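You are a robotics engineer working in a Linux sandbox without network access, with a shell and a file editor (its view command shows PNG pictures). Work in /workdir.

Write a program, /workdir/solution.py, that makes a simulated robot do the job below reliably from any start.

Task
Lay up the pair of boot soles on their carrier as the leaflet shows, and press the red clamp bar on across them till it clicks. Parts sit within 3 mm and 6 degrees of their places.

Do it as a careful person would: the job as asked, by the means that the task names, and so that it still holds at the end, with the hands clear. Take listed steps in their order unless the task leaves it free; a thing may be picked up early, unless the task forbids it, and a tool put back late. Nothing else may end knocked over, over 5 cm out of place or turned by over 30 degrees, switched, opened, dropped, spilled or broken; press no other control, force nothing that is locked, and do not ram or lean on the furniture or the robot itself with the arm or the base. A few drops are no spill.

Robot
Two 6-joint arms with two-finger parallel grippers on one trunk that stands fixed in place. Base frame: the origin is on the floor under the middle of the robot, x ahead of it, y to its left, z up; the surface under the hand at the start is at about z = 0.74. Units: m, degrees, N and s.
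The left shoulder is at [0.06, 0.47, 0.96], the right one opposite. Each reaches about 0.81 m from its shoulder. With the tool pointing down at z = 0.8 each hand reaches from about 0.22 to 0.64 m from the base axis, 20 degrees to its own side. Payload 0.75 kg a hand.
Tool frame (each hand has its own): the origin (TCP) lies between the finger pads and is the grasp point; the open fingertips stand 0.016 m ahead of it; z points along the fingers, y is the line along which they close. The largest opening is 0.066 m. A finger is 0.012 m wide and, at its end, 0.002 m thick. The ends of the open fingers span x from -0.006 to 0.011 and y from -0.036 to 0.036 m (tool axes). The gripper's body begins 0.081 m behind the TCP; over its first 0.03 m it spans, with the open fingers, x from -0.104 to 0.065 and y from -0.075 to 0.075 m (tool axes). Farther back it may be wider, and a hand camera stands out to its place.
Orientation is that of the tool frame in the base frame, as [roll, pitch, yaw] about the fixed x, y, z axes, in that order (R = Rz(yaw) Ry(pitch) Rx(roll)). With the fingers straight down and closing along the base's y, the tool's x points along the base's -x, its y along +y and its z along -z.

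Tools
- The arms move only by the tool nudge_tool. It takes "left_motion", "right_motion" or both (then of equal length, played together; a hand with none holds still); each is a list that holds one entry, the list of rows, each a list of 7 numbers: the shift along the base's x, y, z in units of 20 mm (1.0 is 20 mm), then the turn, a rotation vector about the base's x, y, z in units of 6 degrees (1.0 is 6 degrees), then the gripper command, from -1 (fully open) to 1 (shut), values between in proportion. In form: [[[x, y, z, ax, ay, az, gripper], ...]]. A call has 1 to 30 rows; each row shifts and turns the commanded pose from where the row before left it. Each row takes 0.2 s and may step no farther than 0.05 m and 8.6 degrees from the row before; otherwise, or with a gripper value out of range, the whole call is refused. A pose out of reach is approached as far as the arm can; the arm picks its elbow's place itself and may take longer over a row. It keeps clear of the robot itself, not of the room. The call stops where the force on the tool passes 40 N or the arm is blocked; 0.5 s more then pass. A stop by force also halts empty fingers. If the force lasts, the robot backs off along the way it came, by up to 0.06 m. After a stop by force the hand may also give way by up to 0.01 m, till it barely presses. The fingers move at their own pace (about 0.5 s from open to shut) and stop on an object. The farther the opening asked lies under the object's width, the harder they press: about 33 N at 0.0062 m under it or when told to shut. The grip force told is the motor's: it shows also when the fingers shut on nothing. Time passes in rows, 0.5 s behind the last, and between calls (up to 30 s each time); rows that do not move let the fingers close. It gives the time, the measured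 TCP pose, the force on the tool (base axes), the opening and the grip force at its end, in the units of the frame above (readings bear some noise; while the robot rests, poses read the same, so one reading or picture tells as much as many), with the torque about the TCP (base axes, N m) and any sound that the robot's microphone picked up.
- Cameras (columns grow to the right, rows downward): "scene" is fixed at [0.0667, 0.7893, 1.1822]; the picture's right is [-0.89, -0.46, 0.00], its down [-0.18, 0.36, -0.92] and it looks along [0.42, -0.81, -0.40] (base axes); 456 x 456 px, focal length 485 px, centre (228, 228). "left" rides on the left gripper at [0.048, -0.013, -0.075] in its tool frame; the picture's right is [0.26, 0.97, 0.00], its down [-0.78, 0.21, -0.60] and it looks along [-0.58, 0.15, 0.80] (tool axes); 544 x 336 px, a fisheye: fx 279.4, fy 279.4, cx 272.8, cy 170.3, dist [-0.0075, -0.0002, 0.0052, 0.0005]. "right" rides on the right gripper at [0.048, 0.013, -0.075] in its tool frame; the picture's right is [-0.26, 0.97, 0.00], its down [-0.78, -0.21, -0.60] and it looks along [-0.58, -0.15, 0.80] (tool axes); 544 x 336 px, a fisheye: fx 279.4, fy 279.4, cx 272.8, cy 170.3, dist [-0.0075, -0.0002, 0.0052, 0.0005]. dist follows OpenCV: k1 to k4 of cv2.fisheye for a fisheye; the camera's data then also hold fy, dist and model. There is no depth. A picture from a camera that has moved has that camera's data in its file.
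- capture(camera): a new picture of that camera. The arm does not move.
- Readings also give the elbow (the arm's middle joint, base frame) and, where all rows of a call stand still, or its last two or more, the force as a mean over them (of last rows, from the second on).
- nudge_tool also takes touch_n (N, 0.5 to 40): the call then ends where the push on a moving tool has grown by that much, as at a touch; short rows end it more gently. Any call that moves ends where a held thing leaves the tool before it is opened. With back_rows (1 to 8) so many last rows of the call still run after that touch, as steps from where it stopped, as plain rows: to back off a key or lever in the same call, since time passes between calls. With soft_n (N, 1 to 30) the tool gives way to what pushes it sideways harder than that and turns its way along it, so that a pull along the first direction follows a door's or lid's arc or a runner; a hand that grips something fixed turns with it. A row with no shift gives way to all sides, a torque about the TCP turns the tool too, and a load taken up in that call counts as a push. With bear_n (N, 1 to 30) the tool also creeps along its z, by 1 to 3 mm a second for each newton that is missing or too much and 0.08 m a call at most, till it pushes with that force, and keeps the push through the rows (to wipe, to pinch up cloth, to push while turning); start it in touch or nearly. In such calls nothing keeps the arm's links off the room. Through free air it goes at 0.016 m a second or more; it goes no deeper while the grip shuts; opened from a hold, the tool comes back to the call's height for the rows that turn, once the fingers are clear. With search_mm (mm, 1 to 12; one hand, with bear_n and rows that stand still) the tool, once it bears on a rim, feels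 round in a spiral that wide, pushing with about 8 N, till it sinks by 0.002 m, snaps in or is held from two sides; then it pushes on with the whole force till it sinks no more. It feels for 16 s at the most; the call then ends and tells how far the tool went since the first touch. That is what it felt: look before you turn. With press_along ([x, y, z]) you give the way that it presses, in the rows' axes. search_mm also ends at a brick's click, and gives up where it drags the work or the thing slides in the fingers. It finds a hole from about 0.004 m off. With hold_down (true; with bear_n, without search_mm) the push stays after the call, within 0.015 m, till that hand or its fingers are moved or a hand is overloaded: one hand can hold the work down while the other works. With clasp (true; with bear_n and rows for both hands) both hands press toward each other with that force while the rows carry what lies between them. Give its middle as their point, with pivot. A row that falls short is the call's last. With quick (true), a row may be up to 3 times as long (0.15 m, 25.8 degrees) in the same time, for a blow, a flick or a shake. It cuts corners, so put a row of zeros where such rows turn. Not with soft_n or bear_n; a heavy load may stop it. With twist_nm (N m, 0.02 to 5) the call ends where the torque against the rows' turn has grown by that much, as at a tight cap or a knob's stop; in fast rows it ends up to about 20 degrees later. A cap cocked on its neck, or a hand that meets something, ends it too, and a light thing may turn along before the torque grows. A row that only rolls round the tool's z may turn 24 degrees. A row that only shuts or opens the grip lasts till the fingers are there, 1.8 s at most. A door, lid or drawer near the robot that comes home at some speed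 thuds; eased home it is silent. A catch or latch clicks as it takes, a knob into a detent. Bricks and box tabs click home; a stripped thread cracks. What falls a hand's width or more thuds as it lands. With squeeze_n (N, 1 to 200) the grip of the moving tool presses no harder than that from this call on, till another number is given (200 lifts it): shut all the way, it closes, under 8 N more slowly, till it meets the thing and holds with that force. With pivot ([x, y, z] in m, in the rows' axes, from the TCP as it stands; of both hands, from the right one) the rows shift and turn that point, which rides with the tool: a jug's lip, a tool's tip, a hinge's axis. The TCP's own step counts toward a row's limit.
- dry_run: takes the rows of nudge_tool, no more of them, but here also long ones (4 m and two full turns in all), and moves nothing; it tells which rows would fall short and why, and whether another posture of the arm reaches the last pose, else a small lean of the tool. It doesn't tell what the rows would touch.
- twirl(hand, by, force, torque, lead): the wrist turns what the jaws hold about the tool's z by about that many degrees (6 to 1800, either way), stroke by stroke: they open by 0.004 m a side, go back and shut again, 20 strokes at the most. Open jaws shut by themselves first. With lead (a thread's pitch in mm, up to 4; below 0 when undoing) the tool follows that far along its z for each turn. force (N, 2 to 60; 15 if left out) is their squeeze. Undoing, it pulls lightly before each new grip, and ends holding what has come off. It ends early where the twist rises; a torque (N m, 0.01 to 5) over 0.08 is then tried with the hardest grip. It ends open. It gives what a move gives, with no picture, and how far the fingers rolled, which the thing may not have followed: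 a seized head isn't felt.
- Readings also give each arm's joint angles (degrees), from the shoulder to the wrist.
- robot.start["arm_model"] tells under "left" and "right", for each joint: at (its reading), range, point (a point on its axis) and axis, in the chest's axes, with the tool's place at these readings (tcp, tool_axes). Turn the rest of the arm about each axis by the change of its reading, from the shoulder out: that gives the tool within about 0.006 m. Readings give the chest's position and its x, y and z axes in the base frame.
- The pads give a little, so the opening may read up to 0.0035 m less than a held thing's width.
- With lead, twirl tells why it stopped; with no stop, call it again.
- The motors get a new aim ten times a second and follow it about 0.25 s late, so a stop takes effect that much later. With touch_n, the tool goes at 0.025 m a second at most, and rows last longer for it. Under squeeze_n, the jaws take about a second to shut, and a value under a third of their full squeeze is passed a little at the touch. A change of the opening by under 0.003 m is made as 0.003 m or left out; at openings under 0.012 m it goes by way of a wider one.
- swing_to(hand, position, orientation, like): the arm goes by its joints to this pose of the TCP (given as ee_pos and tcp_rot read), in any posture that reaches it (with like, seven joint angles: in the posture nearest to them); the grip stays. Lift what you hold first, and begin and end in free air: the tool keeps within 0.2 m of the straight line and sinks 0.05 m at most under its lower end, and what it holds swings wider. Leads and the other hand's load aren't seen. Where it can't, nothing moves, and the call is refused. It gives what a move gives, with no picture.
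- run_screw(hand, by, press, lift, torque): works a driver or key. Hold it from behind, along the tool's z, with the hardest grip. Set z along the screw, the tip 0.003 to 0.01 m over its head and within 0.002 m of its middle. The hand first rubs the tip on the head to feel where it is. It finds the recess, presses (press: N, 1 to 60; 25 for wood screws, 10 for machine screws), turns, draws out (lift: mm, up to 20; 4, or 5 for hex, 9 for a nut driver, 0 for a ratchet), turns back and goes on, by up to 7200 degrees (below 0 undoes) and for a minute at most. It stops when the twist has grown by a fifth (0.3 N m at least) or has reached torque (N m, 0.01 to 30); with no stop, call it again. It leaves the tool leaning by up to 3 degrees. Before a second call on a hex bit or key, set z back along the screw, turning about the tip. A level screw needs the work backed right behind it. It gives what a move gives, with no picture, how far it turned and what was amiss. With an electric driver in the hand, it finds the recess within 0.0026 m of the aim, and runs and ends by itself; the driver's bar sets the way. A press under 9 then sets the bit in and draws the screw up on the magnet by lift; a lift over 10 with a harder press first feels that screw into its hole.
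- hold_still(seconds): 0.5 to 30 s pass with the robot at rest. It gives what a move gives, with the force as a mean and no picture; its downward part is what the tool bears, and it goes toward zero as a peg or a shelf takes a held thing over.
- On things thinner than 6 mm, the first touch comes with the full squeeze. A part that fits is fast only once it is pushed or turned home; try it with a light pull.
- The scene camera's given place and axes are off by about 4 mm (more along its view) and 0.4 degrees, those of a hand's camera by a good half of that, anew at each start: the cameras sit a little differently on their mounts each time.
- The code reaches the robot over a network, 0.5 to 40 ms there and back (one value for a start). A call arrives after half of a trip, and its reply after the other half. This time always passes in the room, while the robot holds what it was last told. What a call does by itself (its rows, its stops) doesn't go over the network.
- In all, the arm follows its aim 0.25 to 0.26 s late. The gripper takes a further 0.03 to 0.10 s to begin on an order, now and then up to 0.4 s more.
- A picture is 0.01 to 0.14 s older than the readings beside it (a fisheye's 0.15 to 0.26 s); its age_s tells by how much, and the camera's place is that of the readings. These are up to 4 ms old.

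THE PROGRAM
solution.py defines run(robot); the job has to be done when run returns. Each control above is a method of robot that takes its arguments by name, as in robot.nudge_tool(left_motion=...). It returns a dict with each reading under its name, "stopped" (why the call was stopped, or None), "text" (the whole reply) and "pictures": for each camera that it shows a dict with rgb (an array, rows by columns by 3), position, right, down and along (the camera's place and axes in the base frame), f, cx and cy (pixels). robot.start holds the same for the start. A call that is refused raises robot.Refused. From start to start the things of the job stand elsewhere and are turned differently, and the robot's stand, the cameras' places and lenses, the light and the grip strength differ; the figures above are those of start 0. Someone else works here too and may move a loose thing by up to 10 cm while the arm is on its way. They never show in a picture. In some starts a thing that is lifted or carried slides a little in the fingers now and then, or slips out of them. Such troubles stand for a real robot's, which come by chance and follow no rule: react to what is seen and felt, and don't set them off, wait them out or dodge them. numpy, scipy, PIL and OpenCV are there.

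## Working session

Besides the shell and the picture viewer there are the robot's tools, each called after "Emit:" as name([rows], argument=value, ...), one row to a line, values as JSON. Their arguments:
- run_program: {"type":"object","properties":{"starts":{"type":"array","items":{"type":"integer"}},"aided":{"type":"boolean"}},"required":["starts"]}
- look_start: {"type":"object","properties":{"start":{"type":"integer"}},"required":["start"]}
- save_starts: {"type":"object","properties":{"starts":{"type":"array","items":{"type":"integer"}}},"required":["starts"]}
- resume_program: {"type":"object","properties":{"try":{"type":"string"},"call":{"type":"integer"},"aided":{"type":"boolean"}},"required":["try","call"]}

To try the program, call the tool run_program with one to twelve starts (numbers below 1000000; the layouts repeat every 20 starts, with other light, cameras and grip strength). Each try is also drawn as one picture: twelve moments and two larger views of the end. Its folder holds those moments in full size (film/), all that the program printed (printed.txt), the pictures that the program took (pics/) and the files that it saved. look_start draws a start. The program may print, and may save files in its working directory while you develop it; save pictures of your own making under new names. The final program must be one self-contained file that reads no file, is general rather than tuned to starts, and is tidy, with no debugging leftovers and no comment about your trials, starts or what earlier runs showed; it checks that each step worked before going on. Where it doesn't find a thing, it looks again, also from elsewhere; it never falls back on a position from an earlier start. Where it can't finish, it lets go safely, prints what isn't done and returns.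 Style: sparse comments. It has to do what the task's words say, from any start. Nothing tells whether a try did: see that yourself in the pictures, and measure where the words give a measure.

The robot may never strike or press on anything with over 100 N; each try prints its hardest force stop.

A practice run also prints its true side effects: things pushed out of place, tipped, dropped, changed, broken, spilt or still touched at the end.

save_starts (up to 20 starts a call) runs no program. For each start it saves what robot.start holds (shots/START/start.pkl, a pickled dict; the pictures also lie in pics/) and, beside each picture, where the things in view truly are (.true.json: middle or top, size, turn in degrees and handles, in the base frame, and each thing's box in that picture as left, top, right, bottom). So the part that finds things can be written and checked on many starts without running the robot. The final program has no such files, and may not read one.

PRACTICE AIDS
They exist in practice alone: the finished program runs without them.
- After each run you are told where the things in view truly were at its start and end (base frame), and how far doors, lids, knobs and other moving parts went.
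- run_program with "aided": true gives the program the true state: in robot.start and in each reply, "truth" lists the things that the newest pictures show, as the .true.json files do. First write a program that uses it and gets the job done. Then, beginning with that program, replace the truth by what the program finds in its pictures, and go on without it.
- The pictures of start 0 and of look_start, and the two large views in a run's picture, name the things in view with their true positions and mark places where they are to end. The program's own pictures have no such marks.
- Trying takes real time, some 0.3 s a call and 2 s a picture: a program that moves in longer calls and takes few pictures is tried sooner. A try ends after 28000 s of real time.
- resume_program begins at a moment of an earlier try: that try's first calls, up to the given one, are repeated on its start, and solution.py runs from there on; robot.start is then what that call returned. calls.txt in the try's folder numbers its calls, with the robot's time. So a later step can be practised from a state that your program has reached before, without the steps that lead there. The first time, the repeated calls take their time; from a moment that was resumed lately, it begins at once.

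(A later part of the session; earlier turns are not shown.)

```bash
cd /workdir; cat src/f_plan.py src/b_arm.py
```

```text
# ---------------------------------------------------------------- room for the hand


def cloud(cells, spacing):
    """Points along the edges and diagonals of convex cells."""
    P = []
    for cell in cells:
        a, b = (cell[k] for k in np.triu_indices(len(cell), 1))
        P.append((a + (b - a) * np.linspace(0, 1, 40)[:, None, None]).reshape(-1, 3))
    P = np.vstack(P)
    return P[np.unique(np.round(P / spacing), axis=0, return_index=True)[1]]


def box(x, y, z):
    return np.stack(np.meshgrid(x, y, z), -1).reshape(-1, 3).astype(float)


FINGER = np.vstack([WEDGE, cloud([WEDGE], 6), cloud([BOSS], 16)])
BODY = [box((-20, 20), (-75, 75), (-81, -111)), box((30, 66), (-35, 35), (-68, -111)), box((-104, -60), (-25, 25), (-93, -111))]
BODY = np.vstack(BODY + [cloud(BODY, 22)])


def hand_points(opening):
    return np.vstack(fingers(FINGER, opening) + [BODY])


class Relief:
    """Height of whatever stands at each spot, from polygons with their heights."""
    CELL, CORNER, SIZE = 2, np.array([-200, -900]), (900, 640)

    def __init__(self, patches, ground):
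        self.maps = {0: np.full(self.SIZE, ground, np.float32)}
        for height, polygon in sorted(patches, key=lambda patch: patch[0]):
            cv2.fillPoly(self.maps[0], [((polygon[:, :2] - self.CORNER) / self.CELL * 16).astype(np.int32)], float(max(height, ground)), 8, 4)

    def clearance(self, X, margin=0):
        """How far the lowest of some points lies over all that is within a margin of it."""
        if margin not in self.maps:
            self.maps[margin] = cv2.dilate(self.maps[0], cv2.getStructuringElement(cv2.MORPH_ELLIPSE, (margin // self.CELL * 2 + 1,) * 2))
        j, i = np.moveaxis(np.rint((X[..., :2] - self.CORNER) / self.CELL).astype(int), -1, 0)
        return (X[..., 2] - self.maps[margin][i.clip(0, self.SIZE[0] - 1), j.clip(0, self.SIZE[1] - 1)]).min(-1)


def patches(cells, T):
    placed = [apply(T, cell).astype(np.float32) for cell in cells]
    return [(P[:, 2].max(), cv2.convexHull(P[:, :2].copy())[:, 0]) for P in placed]


def fixtures(carrier, desk):
    """The carrier, and room left for the leaflet and other things that lie behind and beside the boards."""
    inner = CARRIER.sole - normals(CARRIER.sole) * 3.5
    rim = np.vstack([CARRIER.sole, CARRIER.sole[:1], inner[:1], inner[::-1]])
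    own = [(z, P * [1, side]) for side in (1, -1) for z, P in ((FLOOR, CARRIER.sole), (RIM, rim))]
    own += [(PLATE, trapezoid(330, 270, 270, 1, 200)), (POST + 1, circle(9.5, 16)), (PIN, circle(4.5, 12))]
    strip = lambda x, y0, y1: np.array([(x, y0), (900, y0), (900, y1), (x, y1)])
    others = [(760 + 1.3 * k, strip(235 + k, -300, 200)) for k in range(0, 180, 15)] + [(790, strip(235, -700, 700))]
    others += [(815, strip(-300, 530 * side, 900 * side)) for side in (1, -1)]
    return [(z + T[2, 3], apply(T, lifted(P, 0))) for T, flat in ((carrier, own), (desk, others)) for z, P in flat]


def spacers(part):
    """The two blocks that an insole lies on at first."""
    return [(SPACERS, apply(part.pose, lifted(trapezoid(26, 46, 46, 1, 40) + [x, 4 * part.side], 0))) for x in (-88, 80)]


def strain(hand, T):
    """How near a pose of the tool takes the joints to their limits; infinite where it is out of reach."""
    _, upper, elbow, forearm, pitch, roll = np.moveaxis(ik(hand, T)[0], -1, 0)
    near = np.array([ramp(upper, 55, 67), ramp(elbow - KINK, 40, 10), ramp(abs(forearm), 80, 150),
                     ramp(pitch, 30, 10), ramp(pitch, 105, 120), ramp(abs(roll), 148, 168)])
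    return np.where((near >= 1).any(0), np.inf, (near ** 2).sum(0))


def awkwardness(hand, tools, opening, relief):
    """Cost of working at each of some poses of the tool."""
    cost = strain(hand, tools) + strain(hand, shift(z=45) @ tools)
    able = np.isfinite(cost)
    X = apply(tools[able], hand_points(opening))
    body = relief.clearance(X[:, -len(BODY):], 14)
    tight, loose = np.minimum(relief.clearance(X, 2), body), relief.clearance(X, 6)
    cost[able] += np.select([tight < -16, tight < -1.5], [np.inf, 12 - tight], ramp(loose, 0, -6)) + 2 * ramp(body, 15, 0)
    return cost


# ---------------------------------------------------------------- the parts and how to hold them

# colour, width between the fingers, depth of the seat, play in it, turns that leave the part alike
KINDS = {'heel cushion': ('blue', 38, 6, 1.0, range(0, 360, 15)), 'shank': ('yellow', 18, 6, 1.1, (0, 180)),
         'forefoot pad': ('orange', 55, 6, 1.0, (0,)), 'heel counter': ('white', 3, 6, 1.6, (0,)), 'toe guard': ('black', 3, 6, 1.6, (0,)),
         'insole': ('teal', 57, 0, 1.5, (0,)), 'clamp bar': ('red', 24, PIN - POST, 3.0, (0, 180))}
# where the left insole's waist can lie, with the insole across both soles between the post and the walls
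CROSSINGS = [(-47, -10, 89), (-46, 0, 89), (-45, 10, 89), (-45, 20, 89), (-45, 40, 87), (-46, 60, 87), (45, 0, -91), (47, -20, -89)]


def pinches(kind, side, shape):
    """Frames whose y is a line to close along and whose origin is for the lowest corner of the fingers, with their costs."""
    if isinstance(shape, Wall):
        found = []
        for k in range(6, 43, 3):
            n, z = np.r_[shape.normal[k], 0], max(shape.height[k] - 15, 12)
            up, along = unit(n * shape.flare + [0, 0, 1]), np.cross([0, 0, 1], n)
            found.append((pose(np.c_[along, np.cross(up, along), up], np.r_[shape.base[k], z] + n * shape.flare * z), ((k - 24) / 24) ** 2))
        return found
    return {'heel cushion': [(level(0, 0, 4.6, yaw), 0) for yaw in range(0, 180, 15)],
            'shank': [(level(x, 0, 4.6, 0), (x / 25) ** 2) for x in range(-30, 31, 10)],
            'forefoot pad': [(level(0, 0, 4.6, 90), 0)] + [
                (level(15.5 - 17.6 * np.tan(np.radians(abs(yaw))), 0, 4.4, yaw), (yaw / 18) ** 2) for yaw in (-24, -17, -10, 10, 17, 24)],
            'insole': [(level(x, y * side, z, yaw * side), yaw / 10 + (z == 0)) for x, y, yaw in ((-22, 5.6, 0), (-34, 5.1, 3)) for z in (0, -2.7)],
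            'clamp bar': [(level(x, 0, 4, 0), (x / 45) ** 2) for x in range(-60, 61, 20)]}[kind]


def in_sight(hand, X, opening):
    """Which points in the tool's frame its camera sees past the fingers."""
    eye, c = mount(hand)[:3, 3], unit(apply(inv(mount(hand)), X))
    framed = (abs(unit(c[..., :2]) * np.arccos(c[..., 2:])) < [0.9, 0.56]).all(-1)
    front = np.cross(WEDGE[4] - WEDGE[1], [0, 1, 0])
    way = (WEDGE[1] - eye) @ front / ((X - eye) @ front)
    _, y, z = np.moveaxis(eye + (X - eye) * way[..., None], -1, 0)
    return framed & ~((0 < way) & (way < 1) & (0 < abs(y) - opening / 2) & (abs(y) - opening / 2 < 11 - 0.45 * z))


class Part:
    def __init__(self, kind, side):
        self.kind, self.side = kind, side
        self.name = {1: 'left ', -1: 'right ', 0: ''}[side] + kind
        self.shape = SHAPES.get(self.name) or SHAPES[kind]
        self.colour, self.width, self.depth, self.play, self.turns = KINDS[kind]
        self.opening = min(self.width + 15, 66)
        self.stout = kind in ('heel cushion', 'shank', 'forefoot pad', 'clamp bar')
        self.place = place(kind, side)
        self.pose, self.seated, self.fumbles = None, False, 0
        self.grasps, self.costs = self.ways_to_hold()

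    def ways_to_hold(self):
        """Poses of the tool in the part's frame. Those cost least that give the hand's camera a full view from above."""
        frames, costs = map(np.array, zip(*pinches(self.kind, self.side, self.shape)))
        k, flip, lean = (a.ravel() for a in np.meshgrid(range(len(frames)), (0, 180), np.arange(-50, 46, 5)))
        tips = shift(-0.1 * lean, 0, 5 * abs(np.sin(np.radians(lean))))
        tools = frames[k] @ turn(2, flip) @ tips @ turn(1, lean) @ DOWN @ shift(*-FINGERTIP)
        shown = np.array([in_sight(hand, apply(inv(tools), self.shape.points), self.width + (3 if self.width > 5 else -3)).mean(1) for hand in SIDE])
        cost = costs[k] + ((lean - 20) / 40) ** 2 + (lean / 45) ** 2 + 2 * (1 - shown) ** 2
        cost += 6 * ramp(lean, 10, -10) * (self.depth == 6)
        free = Relief(patches(self.shape.cells, np.eye(4)), -99).clearance(apply(tools, hand_points(self.opening)), 2) > 0
        return tools[free], cost[:, free]

    def shun(self, grasp):
        self.costs = self.costs + 1.5 * ramp(norm(self.grasps[:, :3, 3] - grasp[:3, 3]) + 40 * norm(self.grasps[:, :3, 0] - grasp[:3, 0]), 30, 5)

    def places(self, carrier):
        return carrier @ self.place @ turn(2, np.array(self.turns))


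def stations(part, carrier, desk, relief):
    """Free spots where a part can be put down to be taken anew: on a board, or, for an insole, across the soles."""
    T = np.array([level(x, y * side, 0, yaw) for side in (1, -1) for x, y in ((-70, 195), (0, 195), (-60, 235), (0, 235), (60, 235), (-60, 285), (0, 285))
                  for yaw in range(0, 360, 30)]) @ shift(*-part.shape.centre[:2])
    top = lambda T, margin: -relief.clearance(apply(T, lifted(np.vstack([part.shape.points, part.shape.inside])[:, :2], 0)), margin)
    T = shift(z=BOARD) @ desk @ T[(top(desk @ T, 8) < BOARD + 2) & (abs(apply(T, part.shape.foot)[..., 1]).min(1) > 160)]
    if part.kind == 'insole':
        x, y, yaw = np.transpose(CROSSINGS)
        across = carrier @ level(x, y * part.side, 0, yaw * part.side) @ shift(22, -5.6 * part.side)
        T = np.vstack([T, shift(z=top(across, 0)) @ across])
    return T[T[:, 2, 3] < POST]


def plan(part, carrier, desk, relief, held=None, aside=False):
    """The cheapest hand and grasp, and where to take the part with them: to its place, or to a station on the way there."""
    def costs(poses, hands=SIDE, grasps=part.grasps, own=part.costs / 2):
        tools = (poses[:, None] @ grasps).reshape(-1, 4, 4)
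        return np.stack([awkwardness(hand, tools, part.opening, relief).reshape(len(poses), len(grasps)) for hand in hands], 1) + own

    goals, slack = part.places(carrier), shift(z=5 if held else 1.5)
    lands = slack @ goals
    first = ([held[0]], held[1][None], 0) if held else (list(SIDE), part.grasps, part.costs / 2)
    start = 0 if held else costs(part.pose[None])
    total = start + costs(lands, *first) + 100 * aside
    if total.min() > 4.5 + 2 * bool(held):
        halts = stations(part, carrier, desk, relief)
        take, leave = costs(halts), costs(slack @ halts)
        onward = (take + costs(lands).min(0)).min((1, 2), initial=np.inf) + 3
        onward = np.minimum(onward, (take + (leave + onward[:, None, None]).min(0, initial=np.inf)).min((1, 2), initial=np.inf) + 3)
        total = np.vstack([total, start + (costs(slack @ halts, *first) if held else leave) + onward[:, None, None]])
        goals = np.vstack([goals, halts])
    goal, hand, grasp = np.unravel_index(total.argmin(), total.shape)
    return total.min(), first[0][hand], first[1][grasp], goals[goal], goal < len(lands)


# ---------------------------------------------------------------- one soft arm


class Trouble(Exception):
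    pass


class Arm:
    """Drives one arm in read joint angles, allowing for the sag and the friction of its joints."""
    SAG = np.array([0, -0.1, 0.35, 0, 0.05, 0]), np.array([0, 0.165, 0, 1.2, 0.3, -2.0])
    BAND = np.array([0.12, 0.5, 0.28, 0.14, 0.17, 0.22]), np.array([0, 0.072, 0, 0, 0, 0])

    def __init__(self, robot, hand):
        self.robot, self.hand = robot, hand
        self.grip, self.trim, self.heard = -1.0, np.zeros(6), ''
        self.read(robot.start)
        self.aim, self.goal, self.astray = self.q, self.q, True

    def read(self, reply):
        h = self.hand
        self.reply = reply
        self.heard += str(reply.get('heard') or '')
        self.opening = reply[h + '_finger_gap'] * 1000
        self.force = np.array(reply[h + '_force'])
        T = pose(Rotation.from_euler('xyz', reply[h + '_tcp_rot'], degrees=True).as_matrix(), np.array(reply[h + '_ee_pos']) * 1000)
        q = np.array(reply[h + '_joint angles'])[[0, 1, 3, 4, 5, 6]] * np.where([1, 0, 0, 1, 0, 1], -SIDE[h], 1)
        weight = np.r_[[1 / 0.08 ** 2] * 3, [1 / 0.04 ** 2] * 3]
        J = jacobian(h, q)
        self.q = q + np.linalg.solve(J.T * weight @ J + np.eye(6) / 0.04 ** 2, J.T * weight @ gap_between(T, fk(h, q)))

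    def sync(self, q):
        """An absolute move, after which the commanded pose is known."""
        aim = q - self.spring(q)[0]
        T = fk(self.hand, aim)
        angles = Rotation.from_matrix(T[:3, :3]).as_euler('xyz', degrees=True)
        self.read(self.robot.swing_to(hand=self.hand, position=(T[:3, 3] / 1000).tolist(), orientation=angles.tolist()))
        self.aim, self.astray = aim, False

    def withdraw(self):
        self.nudge([[0, 0, 0.7, 0, 0, 0, self.grip]] * 5)
        self.sync(ik(self.hand, fk(self.hand, self.q), 25)[0].clip(-170, 170))

    def spring(self, q):
        torque = gravity(self.hand, q)
        return self.SAG[0] + self.SAG[1] * torque + self.trim, self.BAND[0] + self.BAND[1] * abs(torque)

    def send(self, aims, **options):
        rows = []
        for aim in aims:
            start, count = self.aim, 0
            while True:
                count += 1
                T = fk(self.hand, np.linspace(start, aim, count + 1))
                steps = np.array([gap_between(b, a) for a, b in zip(T, T[1:])])
                if norm(steps[:, :3]).max() < 48 and norm(steps[:, 3:]).max() < 8.4:
                    break
            rows += [[*(d / [20, 20, 20, 6, 6, 6]).tolist(), float(self.grip)] for d in steps]
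            self.aim = np.array(aim)
        for k in range(0, len(rows), 30):
            self.nudge(rows[k:k + 30], **options)
            if self.reply['stopped']:
                self.astray = True
                raise Trouble(f"the {self.hand} arm stopped: {self.reply['stopped']}")

    def nudge(self, rows, **options):
        self.read(self.robot.nudge_tool(**{self.hand + '_motion': [rows]}, **options))

    def follow(self, path, free, onward):
        """Run through joint angles, one row each; then take the tension out so that the arm does not creep.

        Free moves show the sag. An onward move starts from where the last one was meant to end, and so keeps its error."""
        path = np.vstack([self.goal if onward else self.q, path])
        aims, way, self.goal = [], np.zeros(6), path[-1]
        for a, b in zip(path, path[1:]):
            sag, band = self.spring(a)
            new = np.where(abs(b - a) > 0.02, np.sign(b - a), way)
            if not aims or new[1] != way[1]:
                aims.append(a - sag + 0.8 * band * new)
            way = new
            sag, band = self.spring(b)
            aims.append(b - sag + band * way)
        self.send(aims + [aims[-1]] * 2 + [path[-1] - sag])
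        if free:
            self.trim += 0.25 * (self.q - path[-1]).clip(-0.5, 0.5) * (np.ptp(path, axis=0) > 1)

    def rest(self):
        self.send([self.q - self.spring(self.q)[0]])

        self.grip = float(np.clip(1 - opening / 33, -1, 1))

    def jaws(self, opening):
        self.set_grip(opening)
        self.send([self.aim] * 2)
```

Emit:
run_program(starts=[157,141,146,177,148,158,153,140,143,154,147,197], aided=true)

```text
start 157: the program ran to its end; ended at 1616 s after 778 calls; force stops 0; side effects: none; picture: runs/030_start157/film.png
truly, at the start (base frame, m): sole carrier middle [0.588, -0.05, 0.769], turned -90.0 degrees; heel counter middle [0.472, 0.206, 0.775], turned 63.0 degrees; toe guard middle [0.713, 0.158, 0.766], turned -90.0 degrees; heel cushion middle [0.558, 0.145, 0.754], turned -90.0 degrees; nylon shank middle [0.609, 0.241, 0.754], turned -166.0 degrees; forefoot pad middle [0.633, 0.15, 0.754], turned -90.0 degrees; left insole middle [0.604, -0.44, 0.763], turned -90.0 degrees; heel counter middle [0.483, -0.25, 0.775], turned -3.0 degrees; toe guard middle [0.747, -0.297, 0.766], turned -103.0 degrees; heel cushion middle [0.576, -0.255, 0.754], turned -90.0 degrees; nylon shank middle [0.535, -0.345, 0.754], turned -110.0 degrees; forefoot pad middle [0.651, -0.261, 0.754], turned -90.0 degrees; right insole middle [0.587, 0.329, 0.763], turned -90.0 degrees; clamp bar middle [0.604, -0.513, 0.756], turned 180.0 degrees; sole parts board middle [0.588, 0.24, 0.75], turned -90.0 degrees
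truly, at the end (base frame, m): sole carrier middle [0.578, -0.054, 0.769], turned -90.0 degrees; heel counter middle [0.46, 0.019, 0.798], turned -89.0 degrees; toe guard middle [0.695, 0.005, 0.789], turned -97.0 degrees; left insole middle [0.578, 0.011, 0.784], turned -90.0 degrees; heel counter middle [0.461, -0.129, 0.798], turned -90.0 degrees; toe guard middle [0.695, -0.112, 0.789], turned -84.0 degrees; right insole middle [0.577, -0.119, 0.784], turned -90.0 degrees; clamp bar middle [0.578, -0.054, 0.794], turned -89.0 degrees; sole parts board middle [0.605, -0.371, 0.75], turned -90.0 degrees; sole parts board middle [0.588, 0.24, 0.75], turned -90.0 degrees
Both soles are laid up and the clamp bar has clicked.

start 141: the program ran to its end; ended at 1138 s after 494 calls; force stops 0; side effects: none; picture: runs/030_start141/film.png
truly, at the start (base frame, m): sole carrier middle [0.538, -0.05, 0.769], turned -90.0 degrees; heel counter middle [0.396, 0.161, 0.775], turned 35.0 degrees; toe guard middle [0.69, 0.163, 0.765], turned 176.0 degrees; heel cushion middle [0.498, 0.131, 0.754], turned -25.0 degrees; nylon shank middle [0.56, 0.228, 0.754], turned -94.0 degrees; forefoot pad middle [0.583, 0.15, 0.754], turned -90.0 degrees; left insole middle [0.537, -0.429, 0.763], turned -90.0 degrees; heel counter middle [0.43, -0.272, 0.775], turned 78.0 degrees; toe guard middle [0.714, -0.285, 0.764], turned -98.0 degrees; heel cushion middle [0.532, -0.279, 0.754], turned 85.0 degrees; nylon shank middle [0.528, -0.328, 0.754], turned -90.0 degrees; forefoot pad middle [0.619, -0.246, 0.754], turned -176.0 degrees; right insole middle [0.537, 0.329, 0.763], turned -90.0 degrees; clamp bar middle [0.573, -0.514, 0.756], turned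 -178.0 degrees; sole parts board middle [0.538, 0.24, 0.75], turned -90.0 degrees
truly, at the end (base frame, m): sole carrier middle [0.514, -0.055, 0.769], turned -90.0 degrees; heel counter middle [0.397, 0.02, 0.798], turned -91.0 degrees; toe guard middle [0.631, 0.003, 0.789], turned -97.0 degrees; left insole middle [0.513, 0.01, 0.784], turned -90.0 degrees; heel counter middle [0.396, -0.128, 0.798], turned -90.0 degrees; toe guard middle [0.631, -0.115, 0.789], turned -84.0 degrees; right insole middle [0.514, -0.119, 0.784], turned -91.0 degrees; clamp bar middle [0.514, -0.055, 0.794], turned 90.0 degrees; sole parts board middle [0.538, -0.36, 0.75], turned -90.0 degrees; sole parts board middle [0.538, 0.24, 0.75], turned -90.0 degrees; orange t-shirt middle [0.556, -0.748, 0.784], its own corners (two of the hem, then the upper outer ends) [[0.65, -0.739, 0.744], [0.546, -0.767, 0.742], [0.637, -0.619, 0.752], [0.625, -0.807, 0.741]], the middle of its top edge [0.446, -0.715, 0.744], 12% lying open
Both soles are laid up and the clamp bar has clicked.

start 146: the program ran to its end; ended at 1544 s after 696 calls; force stops 0; side effects: none; picture: runs/030_start146/film.png
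truly, at the start (base frame, m): sole carrier middle [0.538, 0.05, 0.769], turned -90.0 degrees; heel counter middle [0.413, 0.271, 0.775], turned 76.0 degrees; toe guard middle [0.663, 0.258, 0.766], turned -90.0 degrees; heel cushion middle [0.508, 0.245, 0.754], turned -90.0 degrees; nylon shank middle [0.528, 0.328, 0.754], turned -90.0 degrees; forefoot pad middle [0.583, 0.25, 0.754], turned -90.0 degrees; left insole middle [0.548, -0.336, 0.763], turned -89.0 degrees; heel counter middle [0.411, -0.161, 0.775], turned -167.0 degrees; toe guard middle [0.693, -0.175, 0.766], turned 117.0 degrees; heel cushion middle [0.525, -0.191, 0.754], turned -54.0 degrees; nylon shank middle [0.442, -0.275, 0.754], turned 86.0 degrees; forefoot pad middle [0.59, -0.156, 0.754], turned -89.0 degrees; right insole middle [0.537, 0.429, 0.763], turned -90.0 degrees; clamp bar middle [0.55, -0.409, 0.756], turned -179.0 degrees; sole parts board middle [0.547, -0.267, 0.75], turned -89.0 degrees
truly, at the end (base frame, m): sole carrier middle [0.51, 0.06, 0.769], turned -89.0 degrees; heel counter middle [0.391, 0.132, 0.798], turned -89.0 degrees; toe guard middle [0.626, 0.12, 0.789], turned -96.0 degrees; left insole middle [0.509, 0.124, 0.784], turned -89.0 degrees; heel counter middle [0.394, -0.015, 0.798], turned -89.0 degrees; toe guard middle [0.628, 0.003, 0.789], turned -82.0 degrees; right insole middle [0.511, -0.005, 0.784], turned -89.0 degrees; clamp bar middle [0.51, 0.06, 0.794], turned -89.0 degrees; sole parts board middle [0.538, 0.34, 0.75], turned -90.0 degrees; sole parts board middle [0.547, -0.267, 0.75], turned -89.0 degrees; orange t-shirt middle [0.557, -0.647, 0.784], its own corners (two of the hem, then the upper outer ends) [[0.651, -0.639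, 0.744], [0.546, -0.667, 0.742], [0.637, -0.518, 0.752], [0.625, -0.707, 0.741]], the middle of its top edge [0.446, -0.615, 0.744], 12% lying open
Both soles are laid up and the clamp bar has clicked.

start 177: the program ran to its end; ended at 1383 s after 606 calls; force stops 0; side effects: none; picture: runs/030_start177/film.png
truly, at the start (base frame, m): sole carrier middle [0.588, -0.05, 0.769], turned -90.0 degrees; heel counter middle [0.472, 0.206, 0.775], turned 63.0 degrees; toe guard middle [0.713, 0.158, 0.766], turned -90.0 degrees; heel cushion middle [0.558, 0.145, 0.754], turned -90.0 degrees; nylon shank middle [0.609, 0.241, 0.754], turned -166.0 degrees; forefoot pad middle [0.633, 0.15, 0.754], turned -90.0 degrees; left insole middle [0.604, -0.44, 0.763], turned -90.0 degrees; heel counter middle [0.483, -0.25, 0.775], turned -3.0 degrees; toe guard middle [0.747, -0.297, 0.766], turned -103.0 degrees; heel cushion middle [0.576, -0.256, 0.754], turned -90.0 degrees; nylon shank middle [0.535, -0.345, 0.754], turned -110.0 degrees; forefoot pad middle [0.651, -0.261, 0.754], turned -90.0 degrees; right insole middle [0.587, 0.329, 0.763], turned -90.0 degrees; clamp bar middle [0.604, -0.513, 0.756], turned 180.0 degrees; sole parts board middle [0.588, 0.24, 0.75], turned -90.0 degrees
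truly, at the end (base frame, m): sole carrier middle [0.555, -0.05, 0.769], turned -91.0 degrees; heel counter middle [0.439, 0.026, 0.798], turned -92.0 degrees; toe guard middle [0.673, 0.006, 0.789], turned -98.0 degrees; left insole middle [0.555, 0.014, 0.784], turned -91.0 degrees; heel counter middle [0.436, -0.122, 0.798], turned -91.0 degrees; toe guard middle [0.67, -0.112, 0.789], turned -85.0 degrees; right insole middle [0.553, -0.116, 0.784], turned -91.0 degrees; clamp bar middle [0.555, -0.05, 0.794], turned -92.0 degrees; sole parts board middle [0.605, -0.371, 0.75], turned -90.0 degrees; sole parts board middle [0.588, 0.24, 0.75], turned -90.0 degrees
Both soles are laid up and the clamp bar has clicked.

start 148: the program ran to its end; ended at 1408 s after 630 calls; force stops 0; side effects: none; picture: runs/030_start148/film.png
truly, at the start (base frame, m): sole carrier middle [0.538, 0.0, 0.769], turned -90.0 degrees; heel counter middle [0.405, 0.237, 0.775], turned -18.0 degrees; toe guard middle [0.671, 0.214, 0.766], turned -90.0 degrees; heel cushion middle [0.514, 0.182, 0.754], turned -94.0 degrees; nylon shank middle [0.55, 0.27, 0.754], turned 105.0 degrees; forefoot pad middle [0.591, 0.206, 0.754], turned -90.0 degrees; left insole middle [0.581, -0.403, 0.763], turned -84.0 degrees; heel counter middle [0.443, -0.243, 0.775], turned -84.0 degrees; toe guard middle [0.687, -0.219, 0.766], turned -84.0 degrees; heel cushion middle [0.543, -0.21, 0.754], turned 23.0 degrees; nylon shank middle [0.482, -0.335, 0.754], turned 46.0 degrees; forefoot pad middle [0.606, -0.22, 0.754], turned -84.0 degrees; right insole middle [0.545, 0.386, 0.763], turned -90.0 degrees; clamp bar middle [0.589, -0.476, 0.756], turned -174.0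 degrees; sole parts board middle [0.546, 0.296, 0.75], turned -90.0 degrees
truly, at the end (base frame, m): sole carrier middle [0.512, -0.003, 0.769], turned -91.0 degrees; heel counter middle [0.396, 0.073, 0.798], turned -91.0 degrees; toe guard middle [0.63, 0.054, 0.789], turned -97.0 degrees; left insole middle [0.512, 0.062, 0.784], turned -91.0 degrees; heel counter middle [0.393, -0.075, 0.798], turned -92.0 degrees; toe guard middle [0.628, -0.065, 0.789], turned -85.0 degrees; right insole middle [0.511, -0.069, 0.784], turned -91.0 degrees; clamp bar middle [0.512, -0.003, 0.794], turned -92.0 degrees; sole parts board middle [0.574, -0.334, 0.75], turned -84.0 degrees; sole parts board middle [0.546, 0.296, 0.75], turned -90.0 degrees; orange t-shirt middle [0.556, -0.698, 0.784], its own corners (two of the hem, then the upper outer ends) [[0.65, -0.689, 0.744], [0.546, -0.717, 0.742], [0.637, -0.569, 0.752], [0.625, -0.757, 0.741]], the middle of its top edge [0.446, -0.665, 0.744], 12% lying open
Both soles are laid up and the clamp bar has clicked.

start 158: the program ran to its end; ended at 1180 s after 534 calls; force stops 0; side effects: none; picture: runs/030_start158/film.png
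truly, at the start (base frame, m): sole carrier middle [0.538, 0.05, 0.769], turned -90.0 degrees; heel counter middle [0.418, 0.255, 0.775], turned -90.0 degrees; toe guard middle [0.663, 0.258, 0.766], turned -90.0 degrees; heel cushion middle [0.513, 0.237, 0.754], turned 44.0 degrees; nylon shank middle [0.528, 0.328, 0.754], turned -90.0 degrees; forefoot pad middle [0.583, 0.25, 0.754], turned -90.0 degrees; left insole middle [0.576, -0.354, 0.763], turned -90.0 degrees; heel counter middle [0.414, -0.172, 0.773], turned 11.0 degrees; toe guard middle [0.703, -0.184, 0.766], turned -90.0 degrees; heel cushion middle [0.547, -0.17, 0.754], turned -90.0 degrees; nylon shank middle [0.522, -0.268, 0.754], turned 131.0 degrees; forefoot pad middle [0.622, -0.175, 0.754], turned -90.0 degrees; right insole middle [0.537, 0.429, 0.763], turned -90.0 degrees; clamp bar middle [0.577, -0.427, 0.756], turned 180.0 degrees; sole parts board middle [0.538, 0.34, 0.75], turned -90.0 degrees; sole parts board middle [0.577, -0.285, 0.75], turned -90.0 degrees
truly, at the end (base frame, m): sole carrier middle [0.508, 0.059, 0.769], turned -88.0 degrees; heel counter middle [0.388, 0.13, 0.798], turned -88.0 degrees; toe guard middle [0.623, 0.121, 0.789], turned -95.0 degrees; left insole middle [0.505, 0.125, 0.784], turned -88.0 degrees; heel counter middle [0.392, -0.018, 0.798], turned -89.0 degrees; toe guard middle [0.626, 0.003, 0.789], turned -82.0 degrees; right insole middle [0.508, -0.006, 0.784], turned -88.0 degrees; clamp bar middle [0.508, 0.059, 0.794], turned -89.0 degrees; sole parts board middle [0.538, 0.34, 0.75], turned -90.0 degrees; sole parts board middle [0.577, -0.285, 0.75], turned -90.0 degrees; orange t-shirt middle [0.556, -0.648, 0.784], its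 own corners (two of the hem, then the upper outer ends) [[0.65, -0.639, 0.744], [0.546, -0.667, 0.742], [0.637, -0.519, 0.752], [0.625, -0.707, 0.741]], the middle of its top edge [0.446, -0.615, 0.744], 12% lying open
Both soles are laid up and the clamp bar has clicked.

start 153: the program ran to its end; ended at 1393 s after 639 calls; force stops 0; side effects: none; picture: runs/030_start153/film.png
truly, at the start (base frame, m): sole carrier middle [0.538, 0.0, 0.769], turned -90.0 degrees; heel counter middle [0.401, 0.231, 0.775], turned 149.0 degrees; toe guard middle [0.663, 0.208, 0.766], turned -90.0 degrees; heel cushion middle [0.508, 0.195, 0.754], turned -90.0 degrees; nylon shank middle [0.528, 0.278, 0.754], turned -90.0 degrees; forefoot pad middle [0.583, 0.2, 0.754], turned -90.0 degrees; left insole middle [0.538, -0.379, 0.763], turned -90.0 degrees; heel counter middle [0.418, -0.205, 0.775], turned -90.0 degrees; toe guard middle [0.705, -0.247, 0.766], turned 72.0 degrees; heel cushion middle [0.515, -0.175, 0.754], turned 127.0 degrees; nylon shank middle [0.549, -0.282, 0.754], turned -135.0 degrees; forefoot pad middle [0.583, -0.2, 0.754], turned -90.0 degrees; right insole middle [0.537, 0.379, 0.763], turned -90.0 degrees; clamp bar middle [0.538, -0.452, 0.756], turned -180.0 degrees; sole parts board middle [0.538, -0.31, 0.75], turned -90.0 degrees; sole parts board middle [0.538, 0.29, 0.75], turned -90.0 degrees
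truly, at the end (base frame, m): sole carrier middle [0.511, -0.008, 0.769], turned -90.0 degrees; heel counter middle [0.393, 0.066, 0.798], turned -90.0 degrees; toe guard middle [0.628, 0.05, 0.789], turned -97.0 degrees; left insole middle [0.511, 0.056, 0.784], turned -90.0 degrees; heel counter middle [0.393, -0.082, 0.798], turned -89.0 degrees; toe guard middle [0.627, -0.067, 0.789], turned -83.0 degrees; right insole middle [0.51, -0.074, 0.784], turned -90.0 degrees; clamp bar middle [0.511, -0.008, 0.794], turned 90.0 degrees; sole parts board middle [0.538, -0.31, 0.75], turned -90.0 degrees; sole parts board middle [0.538, 0.29, 0.75], turned -90.0 degrees; orange t-shirt middle [0.557, -0.697, 0.784], its own corners (two of the hem, then the upper outer ends) [[0.651, -0.689, 0.744], [0.546, -0.717, 0.742], [0.637, -0.568, 0.752], [0.626, -0.757, 0.741]], the middle of its top edge [0.446, -0.665, 0.744], 12% lying open
Both soles are laid up and the clamp bar has clicked.

start 140: the program ran to its end; ended at 1093 s after 494 calls; force stops 0; side effects: none; picture: runs/030_start140/film.png
truly, at the start (base frame, m): sole carrier middle [0.488, 0.0, 0.769], turned -90.0 degrees; heel counter middle [0.35, 0.213, 0.775], turned 71.0 degrees; toe guard middle [0.613, 0.208, 0.766], turned -90.0 degrees; heel cushion middle [0.442, 0.195, 0.754], turned -113.0 degrees; nylon shank middle [0.478, 0.278, 0.754], turned -90.0 degrees; forefoot pad middle [0.533, 0.2, 0.754], turned -90.0 degrees; left insole middle [0.48, -0.389, 0.763], turned -87.0 degrees; heel counter middle [0.334, -0.235, 0.775], turned -85.0 degrees; toe guard middle [0.617, -0.225, 0.766], turned -69.0 degrees; heel cushion middle [0.438, -0.242, 0.754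], turned 78.0 degrees; nylon shank middle [0.392, -0.327, 0.754], turned -104.0 degrees; forefoot pad middle [0.515, -0.208, 0.754], turned -87.0 degrees; right insole middle [0.487, 0.379, 0.763], turned -90.0 degrees; clamp bar middle [0.485, -0.462, 0.756], turned -177.0 degrees; sole parts board middle [0.488, 0.29, 0.75], turned -90.0 degrees; sole parts board middle [0.477, -0.32, 0.75], turned -87.0 degrees
truly, at the end (base frame, m): sole carrier middle [0.488, 0.001, 0.769], turned -90.0 degrees; heel counter middle [0.37, 0.074, 0.798], turned -90.0 degrees; toe guard middle [0.604, 0.059, 0.789], turned -96.0 degrees; left insole middle [0.487, 0.064, 0.784], turned -90.0 degrees; heel counter middle [0.37, -0.074, 0.798], turned -90.0 degrees; toe guard middle [0.604, -0.059, 0.789], turned -85.0 degrees; right insole middle [0.486, -0.064, 0.784], turned -90.0 degrees; clamp bar middle [0.488, 0.001, 0.794], turned 90.0 degrees; sole parts board middle [0.477, -0.32, 0.75], turned -87.0 degrees; sole parts board middle [0.488, 0.29, 0.75], turned -90.0 degrees; orange t-shirt middle [0.507, -0.697, 0.784], its own corners (two of the hem, then the upper outer ends) [[0.601, -0.689, 0.744], [0.496, -0.717, 0.742], [0.587, -0.568, 0.752], [0.576, -0.757, 0.741]], the middle of its top edge [0.396, -0.665, 0.744], 12% lying open
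Both soles are laid up and the clamp bar has clicked.

start 143: the program ran to its end; ended at 1229 s after 570 calls; force stops 0; side effects: none; picture: runs/030_start143/film.png
truly, at the start (base frame, m): sole carrier middle [0.488, 0.1, 0.769], turned -90.0 degrees; heel counter middle [0.342, 0.3, 0.775], turned -149.0 degrees; toe guard middle [0.632, 0.324, 0.766], turned -73.0 degrees; heel cushion middle [0.449, 0.28, 0.754], turned 79.0 degrees; nylon shank middle [0.494, 0.377, 0.754], turned 117.0 degrees; forefoot pad middle [0.533, 0.3, 0.754], turned -90.0 degrees; left insole middle [0.488, -0.279, 0.763], turned -90.0 degrees; heel counter middle [0.377, -0.15, 0.775], turned -178.0 degrees; toe guard middle [0.613, -0.108, 0.766], turned -90.0 degrees; heel cushion middle [0.43, -0.077, 0.754], turned -42.0 degrees; nylon shank middle [0.652, -0.22, 0.754], turned 172.0 degrees; forefoot pad middle [0.533, -0.1, 0.754], turned -90.0 degrees; right insole middle [0.487, 0.479, 0.763], turned -90.0 degrees; clamp bar middle [0.5, -0.363, 0.756], turned -1.0 degrees; sole parts board middle [0.488, -0.21, 0.75], turned -90.0 degrees; sole parts board middle [0.488, 0.39, 0.75], turned -90.0 degrees
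truly, at the end (base frame, m): sole carrier middle [0.488, 0.1, 0.769], turned -90.0 degrees; heel counter middle [0.37, 0.174, 0.798], turned -90.0 degrees; toe guard middle [0.605, 0.159, 0.789], turned -97.0 degrees; left insole middle [0.487, 0.166, 0.784], turned -90.0 degrees; heel counter middle [0.37, 0.026, 0.798], turned -87.0 degrees; toe guard middle [0.605, 0.041, 0.789], turned -85.0 degrees; right insole middle [0.488, 0.035, 0.784], turned -90.0 degrees; clamp bar middle [0.488, 0.1, 0.794], turned 90.0 degrees; sole parts board middle [0.488, 0.39, 0.75], turned -90.0 degrees; orange t-shirt middle [0.506, -0.597, 0.784], its own corners (two of the hem, then the upper outer ends) [[0.601, -0.589, 0.744], [0.496, -0.617, 0.742], [0.587, -0.468, 0.752], [0.575, -0.657, 0.741]], the middle of its top edge [0.396, -0.565, 0.744], 12% lying open; sole parts board middle [0.488, -0.21, 0.75], turned -90.0 degrees
Both soles are laid up and the clamp bar has clicked.

start 154: the program ran to its end; ended at 1222 s after 533 calls; force stops 0; side effects: none; picture: runs/030_start154/film.png
truly, at the start (base frame, m): sole carrier middle [0.488, -0.1, 0.769], turned -90.0 degrees; heel counter middle [0.326, 0.162, 0.775], turned 117.0 degrees; toe guard middle [0.636, 0.115, 0.766], turned -94.0 degrees; heel cushion middle [0.458, 0.095, 0.754], turned -90.0 degrees; nylon shank middle [0.491, 0.174, 0.754], turned 120.0 degrees; forefoot pad middle [0.533, 0.1, 0.754], turned -90.0 degrees; left insole middle [0.5, -0.498, 0.763], turned -85.0 degrees; heel counter middle [0.367, -0.334, 0.775], turned -85.0 degrees; toe guard middle [0.611, -0.317, 0.766], turned -85.0 degrees; heel cushion middle [0.437, -0.312, 0.754], turned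 -175.0 degrees; nylon shank middle [0.508, -0.39, 0.754], turned 114.0 degrees; forefoot pad middle [0.531, -0.316, 0.754], turned -85.0 degrees; right insole middle [0.487, 0.279, 0.763], turned -90.0 degrees; clamp bar middle [0.507, -0.571, 0.756], turned -175.0 degrees; sole parts board middle [0.495, -0.429, 0.75], turned -85.0 degrees; sole parts board middle [0.488, 0.19, 0.75], turned -90.0 degrees
truly, at the end (base frame, m): sole carrier middle [0.488, -0.1, 0.769], turned -90.0 degrees; heel counter middle [0.37, -0.026, 0.798], turned -92.0 degrees; toe guard middle [0.605, -0.042, 0.789], turned -97.0 degrees; left insole middle [0.488, -0.036, 0.784], turned -90.0 degrees; heel counter middle [0.37, -0.175, 0.798], turned -90.0 degrees; toe guard middle [0.605, -0.159, 0.789], turned -83.0 degrees; right insole middle [0.487, -0.166, 0.784], turned -90.0 degrees; clamp bar middle [0.488, -0.1, 0.794], turned 90.0 degrees; sole parts board middle [0.495, -0.429, 0.75], turned -85.0 degrees; sole parts board middle [0.488, 0.19, 0.75], turned -90.0 degrees; edge fence middle [0.593, 0.652, 0.769], turned -180.0 degrees
Both soles are laid up and the clamp bar has clicked.

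start 147: the program ran to its end; ended at 1097 s after 494 calls; force stops 0; side effects: none; picture: runs/030_start147/film.png
truly, at the start (base frame, m): sole carrier middle [0.438, 0.0, 0.769], turned -90.0 degrees; heel counter middle [0.318, 0.205, 0.775], turned -90.0 degrees; toe guard middle [0.563, 0.208, 0.766], turned -90.0 degrees; heel cushion middle [0.408, 0.195, 0.754], turned -90.0 degrees; nylon shank middle [0.471, 0.276, 0.754], turned 84.0 degrees; forefoot pad middle [0.483, 0.2, 0.754], turned -90.0 degrees; left insole middle [0.437, -0.379, 0.763], turned -90.0 degrees; heel counter middle [0.324, -0.237, 0.775], turned -78.0 degrees; toe guard middle [0.616, -0.232, 0.764], turned 47.0 degrees; heel cushion middle [0.408, -0.195, 0.754], turned -90.0 degrees; nylon shank middle [0.458, -0.261, 0.754], turned 85.0 degrees; forefoot pad middle [0.483, -0.2, 0.754], turned -90.0 degrees; right insole middle [0.437, 0.379, 0.763], turned -90.0 degrees; clamp bar middle [0.438, -0.452, 0.756], turned -180.0 degrees; sole parts board middle [0.438, -0.31, 0.75], turned -90.0 degrees; sole parts board middle [0.438, 0.29, 0.75], turned -90.0 degrees
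truly, at the end (base frame, m): sole carrier middle [0.445, 0.002, 0.769], turned -89.0 degrees; heel counter middle [0.326, 0.075, 0.798], turned -89.0 degrees; toe guard middle [0.561, 0.062, 0.789], turned -98.0 degrees; left insole middle [0.444, 0.067, 0.784], turned -89.0 degrees; heel counter middle [0.329, -0.073, 0.798], turned -89.0 degrees; toe guard middle [0.562, -0.055, 0.789], turned -83.0 degrees; right insole middle [0.446, -0.063, 0.784], turned -89.0 degrees; clamp bar middle [0.445, 0.002, 0.794], turned 91.0 degrees; sole parts board middle [0.438, -0.31, 0.75], turned -90.0 degrees; sole parts board middle [0.438, 0.29, 0.75], turned -90.0 degrees; orange t-shirt middle [0.456, -0.698, 0.784], its own corners (two of the hem, then the upper outer ends) [[0.55, -0.689, 0.744], [0.446, -0.717, 0.742], [0.537, -0.569, 0.752], [0.525, -0.757, 0.741]], the middle of its top edge [0.346, -0.665, 0.744], 12% lying open; polishing cloth middle [0.721, 0.388, 0.761], its own corners [[0.674, 0.344, 0.745], [0.721, 0.298, 0.745], [0.779, 0.433, 0.745], [0.659, 0.402, 0.752]], 22% lying open; rag tray middle [0.723, 0.365, 0.757], turned -90.0 degrees
Both soles are laid up and the clamp bar has clicked.

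start 197: the program ran to its end; ended at 1747 s after 805 calls; force stops 0; side effects: none; picture: runs/030_start197/film.png
truly, at the start (base frame, m): sole carrier middle [0.588, -0.05, 0.769], turned -90.0 degrees; heel counter middle [0.472, 0.206, 0.775], turned 63.0 degrees; toe guard middle [0.713, 0.158, 0.766], turned -90.0 degrees; heel cushion middle [0.558, 0.145, 0.754], turned -90.0 degrees; nylon shank middle [0.609, 0.241, 0.754], turned -166.0 degrees; forefoot pad middle [0.633, 0.15, 0.754], turned -90.0 degrees; left insole middle [0.604, -0.44, 0.763], turned -90.0 degrees; heel counter middle [0.483, -0.25, 0.775], turned -3.0 degrees; toe guard middle [0.747, -0.297, 0.766], turned -103.0 degrees; heel cushion middle [0.576, -0.256, 0.754], turned -90.0 degrees; nylon shank middle [0.535, -0.345, 0.754], turned -110.0 degrees; forefoot pad middle [0.651, -0.261, 0.754], turned -90.0 degrees; right insole middle [0.587, 0.329, 0.763], turned -90.0 degrees; clamp bar middle [0.604, -0.513, 0.756], turned 180.0 degrees; sole parts board middle [0.605, -0.371, 0.75], turned -90.0 degrees; edge fence middle [0.693, 0.702, 0.769], turned -180.0 degrees
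truly, at the end (base frame, m): sole carrier middle [0.56, -0.051, 0.769], turned -89.0 degrees; heel counter middle [0.442, 0.022, 0.798], turned -89.0 degrees; toe guard middle [0.676, 0.009, 0.789], turned -97.0 degrees; left insole middle [0.558, 0.015, 0.784], turned -89.0 degrees; heel counter middle [0.443, -0.126, 0.798], turned -89.0 degrees; toe guard middle [0.677, -0.108, 0.789], turned -82.0 degrees; right insole middle [0.56, -0.116, 0.784], turned -89.0 degrees; clamp bar middle [0.56, -0.051, 0.794], turned -90.0 degrees; sole parts board middle [0.605, -0.371, 0.75], turned -90.0 degrees; sole parts board middle [0.588, 0.24, 0.75], turned -90.0 degrees
Both soles are laid up and the clamp bar has clicked.
```

```bash
cd /workdir; cp -r src dev/src_030; python3 dev/fin.py '030*'; python3 dev/s.py '030*' | cut -c1-220 | head -150
```

```text
030_start140 lins(-0.0 -2.0 0.0 y0 t0 @492)
030_start141 lpad(1.7 -1.3 0.0 y0 t0 @493)
030_start143 
030_start146 
030_start147 
030_start148 lcus(0.7 2.2 0.0 y-0 t0 @542)
030_start153 
030_start154 
030_start157 
030_start158 
030_start177 
030_start197 
== 030_start140
36 lehecu l10 l10 p1. | 72 rihecu r10 p1. | 92 lesh l15 p2. | 124 rish r10 p1. | 145 lefopa l25 p1. | 170 rifopa r25 p1. | 193 leheco l10 p2. | 225 riheco r10 p1. | 253 letogu l35 p1. | 274 ritogu r35 p4.......... i[2.5 
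== 030_start141
 | 36 reach | 40 post | 47 lehecu l10 p1. | 70 rihecu r10 p1. | 100 lesh l20 p1. | 122 rish r10 p1. | 148 lefopa l25 p1 l40 p3. | 208 rifopa r25 p1. | 232 leheco l10 p1. | 253 riheco r10 r10 p1. | 290 letogu l35 p1 l40 p
== 030_start143
36 lehecu l10 p1. | 60 rihecu r10 p1. | 94 lesh l15 p4. | 145 rish r35 p3. | 196 lefopa l10 p1. | 222 rifopa r15 p1 r40 p4. | 306 leheco l10 p2. | 340 riheco r10 p1. | 369 letogu l20 p1. | 390 ritogu r40 p1........... | 
== 030_start146
 | 36 reach | 42 post | 49 lehecu l10 p1. | 68 rihecu r10 p2. | 104 lesh l10 p6. | 168 rish r15 p1. | 190 lefopa l20 p1. | 212 rifopa r25 p1 r40 p3. | 286 leheco l10 p1. | 310 riheco r10 p5. | 377 letogu l30 p1. | 405 ri
== 030_start147
36 lehecu l10 p1. | 64 rihecu r10 p5. | 114 lesh l10 p1. | 142 rish r10 p1. | 166 lefopa l20 p1. | 192 rifopa r15 p1. | 218 leheco l10 p1. | 243 riheco r10 p2. | 274 letogu l30 p1. | 299 ritogu r20 p1 r25 p1........... |
== 030_start148
 | 37 reach | 41 post | 48 lehecu l10 p1. | 68 rihecu r10 p1. | 99 lesh l15 p1. | 125 rish r10 p1. | 149 lefopa l30 p1. | 184 rifopa r30 p4. | 233 leheco l10 p1. | 255 riheco r10 p1. | 283 letogu l40 p2. | 327 ritogu r35
== 030_start153
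 | 36 reach | 40 post | 47 lehecu l10 p1. | 78 rihecu r10 p1. | 107 lesh l15 p4. | 161 rish r10 p2. | 187 lefopa l30 p1. | 210 rifopa r30 p2. | 249 leheco l10 p3. | 283 riheco r10 p1. | 309 letogu l40 p2. | 337 ritogu r2
== 030_start154
36 lehecu l10 p1. | 58 rihecu r10 p1. | 80 lesh l25 p1. | 101 rish r10 p1. | 122 lefopa l20 p1 r30 p1. | 173 rifopa r10 p1. | 195 leheco l10 p1. | 217 riheco r10 p1. | 242 letogu l40 p1. | 267 ritogu r15 p4...... i[1.9 -
== 030_start157
 | 36 reach | 40 post | 47 lehecu l10 p1. | 79 rihecu r10 p2. | 108 lesh l25 p6. | 181 rish r10 p4. | 239 lefopa l25 p1 l40 p1. | 284 rifopa r25 p2. | 323 leheco l10 p3. | 356 riheco r10 p4. | 402 letogu l40(9.1) p1 l45 
== 030_start158
 | 36 reach | 42 post | 49 lehecu l10 p1. | 69 rihecu r10 r10 p1. | 101 lesh l10 p3. | 147 rish r20 p2. | 188 lefopa l20 p1. | 212 rifopa r40 p1. | 239 leheco l10 p1. | 261 riheco r10 p1. | 287 letogu l30 p1. | 307 ritog
== 030_start177
 | 36 reach | 40 post | 47 lehecu l10 l10 l10 p1. | 109 rihecu r10 p1. | 131 lesh l35 p1. | 160 rish r10 p1. | 181 lefopa l30(11.5) p1 l45 p1. | 222 rifopa r25 p4. | 271 leheco l10 p2. | 305 riheco r10 p2. | 346 letogu l
== 030_start197
 | 36 reach | 40 post | 47 lehecu l10 p4. | 103 rihecu r10 p3. | 141 lesh l25 l25 p3. | 209 rish r10 p1. | 233 lefopa l25 p1 l40 p2. | 295 rifopa r25 <306 SLIP> r35 <330 the fingers missed the right forefoot pad> r35 <33
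```

```bash
cd /workdir; cat dev/t19.py; python3 dev/t19.py '030*' 2>&1 | cut -c1-240 | head -60
```

```text
"""carrier's true track"""
import sys,glob,pickle,numpy as np
for a in sys.argv[1:]:
  for d in sorted(glob.glob('/workdir/runs/'+a)):
    L=pickle.load(open(d+'/log.pkl','rb')); out=[]; C0=last=None
    plans=[(int(l.split()[0]),''.join(w[:2] for w in l.split()[3:-3])) for l in open(d+'/notes.txt') if ' plan ' in l]
    for i,(n,kw,r) in enumerate(L):
        if not isinstance(r,dict): continue
        for t in r.get('truth') or []:
            if t['name']!='sole carrier': continue
            p=np.r_[np.array(t['centre'][:2])*1000,t['yaw']]
            if C0 is None: C0=last=p
            if np.linalg.norm(p-last)>3.5:
                tgt=[n for c,n in plans if c<=i]; out.append('%d %s(%.0f %.0f %.0f)'%(i,tgt[-1] if tgt else '',*(p-C0))); last=p
    print(d[14:],C0[:2].astype(int),' '.join(out))
030_start140 [488   0] 
030_start141 [538 -50] 41 (-25 -4 -1)
030_start143 [488 100] 
030_start146 [538  50] 43 (-28 7 0)
030_start147 [438   0] 213 rifopa(7 1 1)
030_start148 [538   0] 42 (-38 -7 -1) 572 riin(-23 0 -1) 622 clba(-26 -3 -1)
030_start153 [538   0] 41 (-26 -6 0)
030_start154 [ 488 -100] 
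030_start157 [588 -50] 41 (-55 -4 0) 626 riin(-22 5 -1) 772 clba(-10 -4 0)
030_start158 [538  50] 43 (-31 5 1) 206 lefopa(-30 10 2)
030_start177 [588 -50] 41 (-53 -5 -1) 472 lein(-53 -9 -1) 547 riin(-31 1 -1)
030_start197 [588 -50] 41 (-54 -5 0) 269 lefopa(-57 -3 0) 337 rifopa(-54 -5 0) 614 riin(-27 0 1)
```

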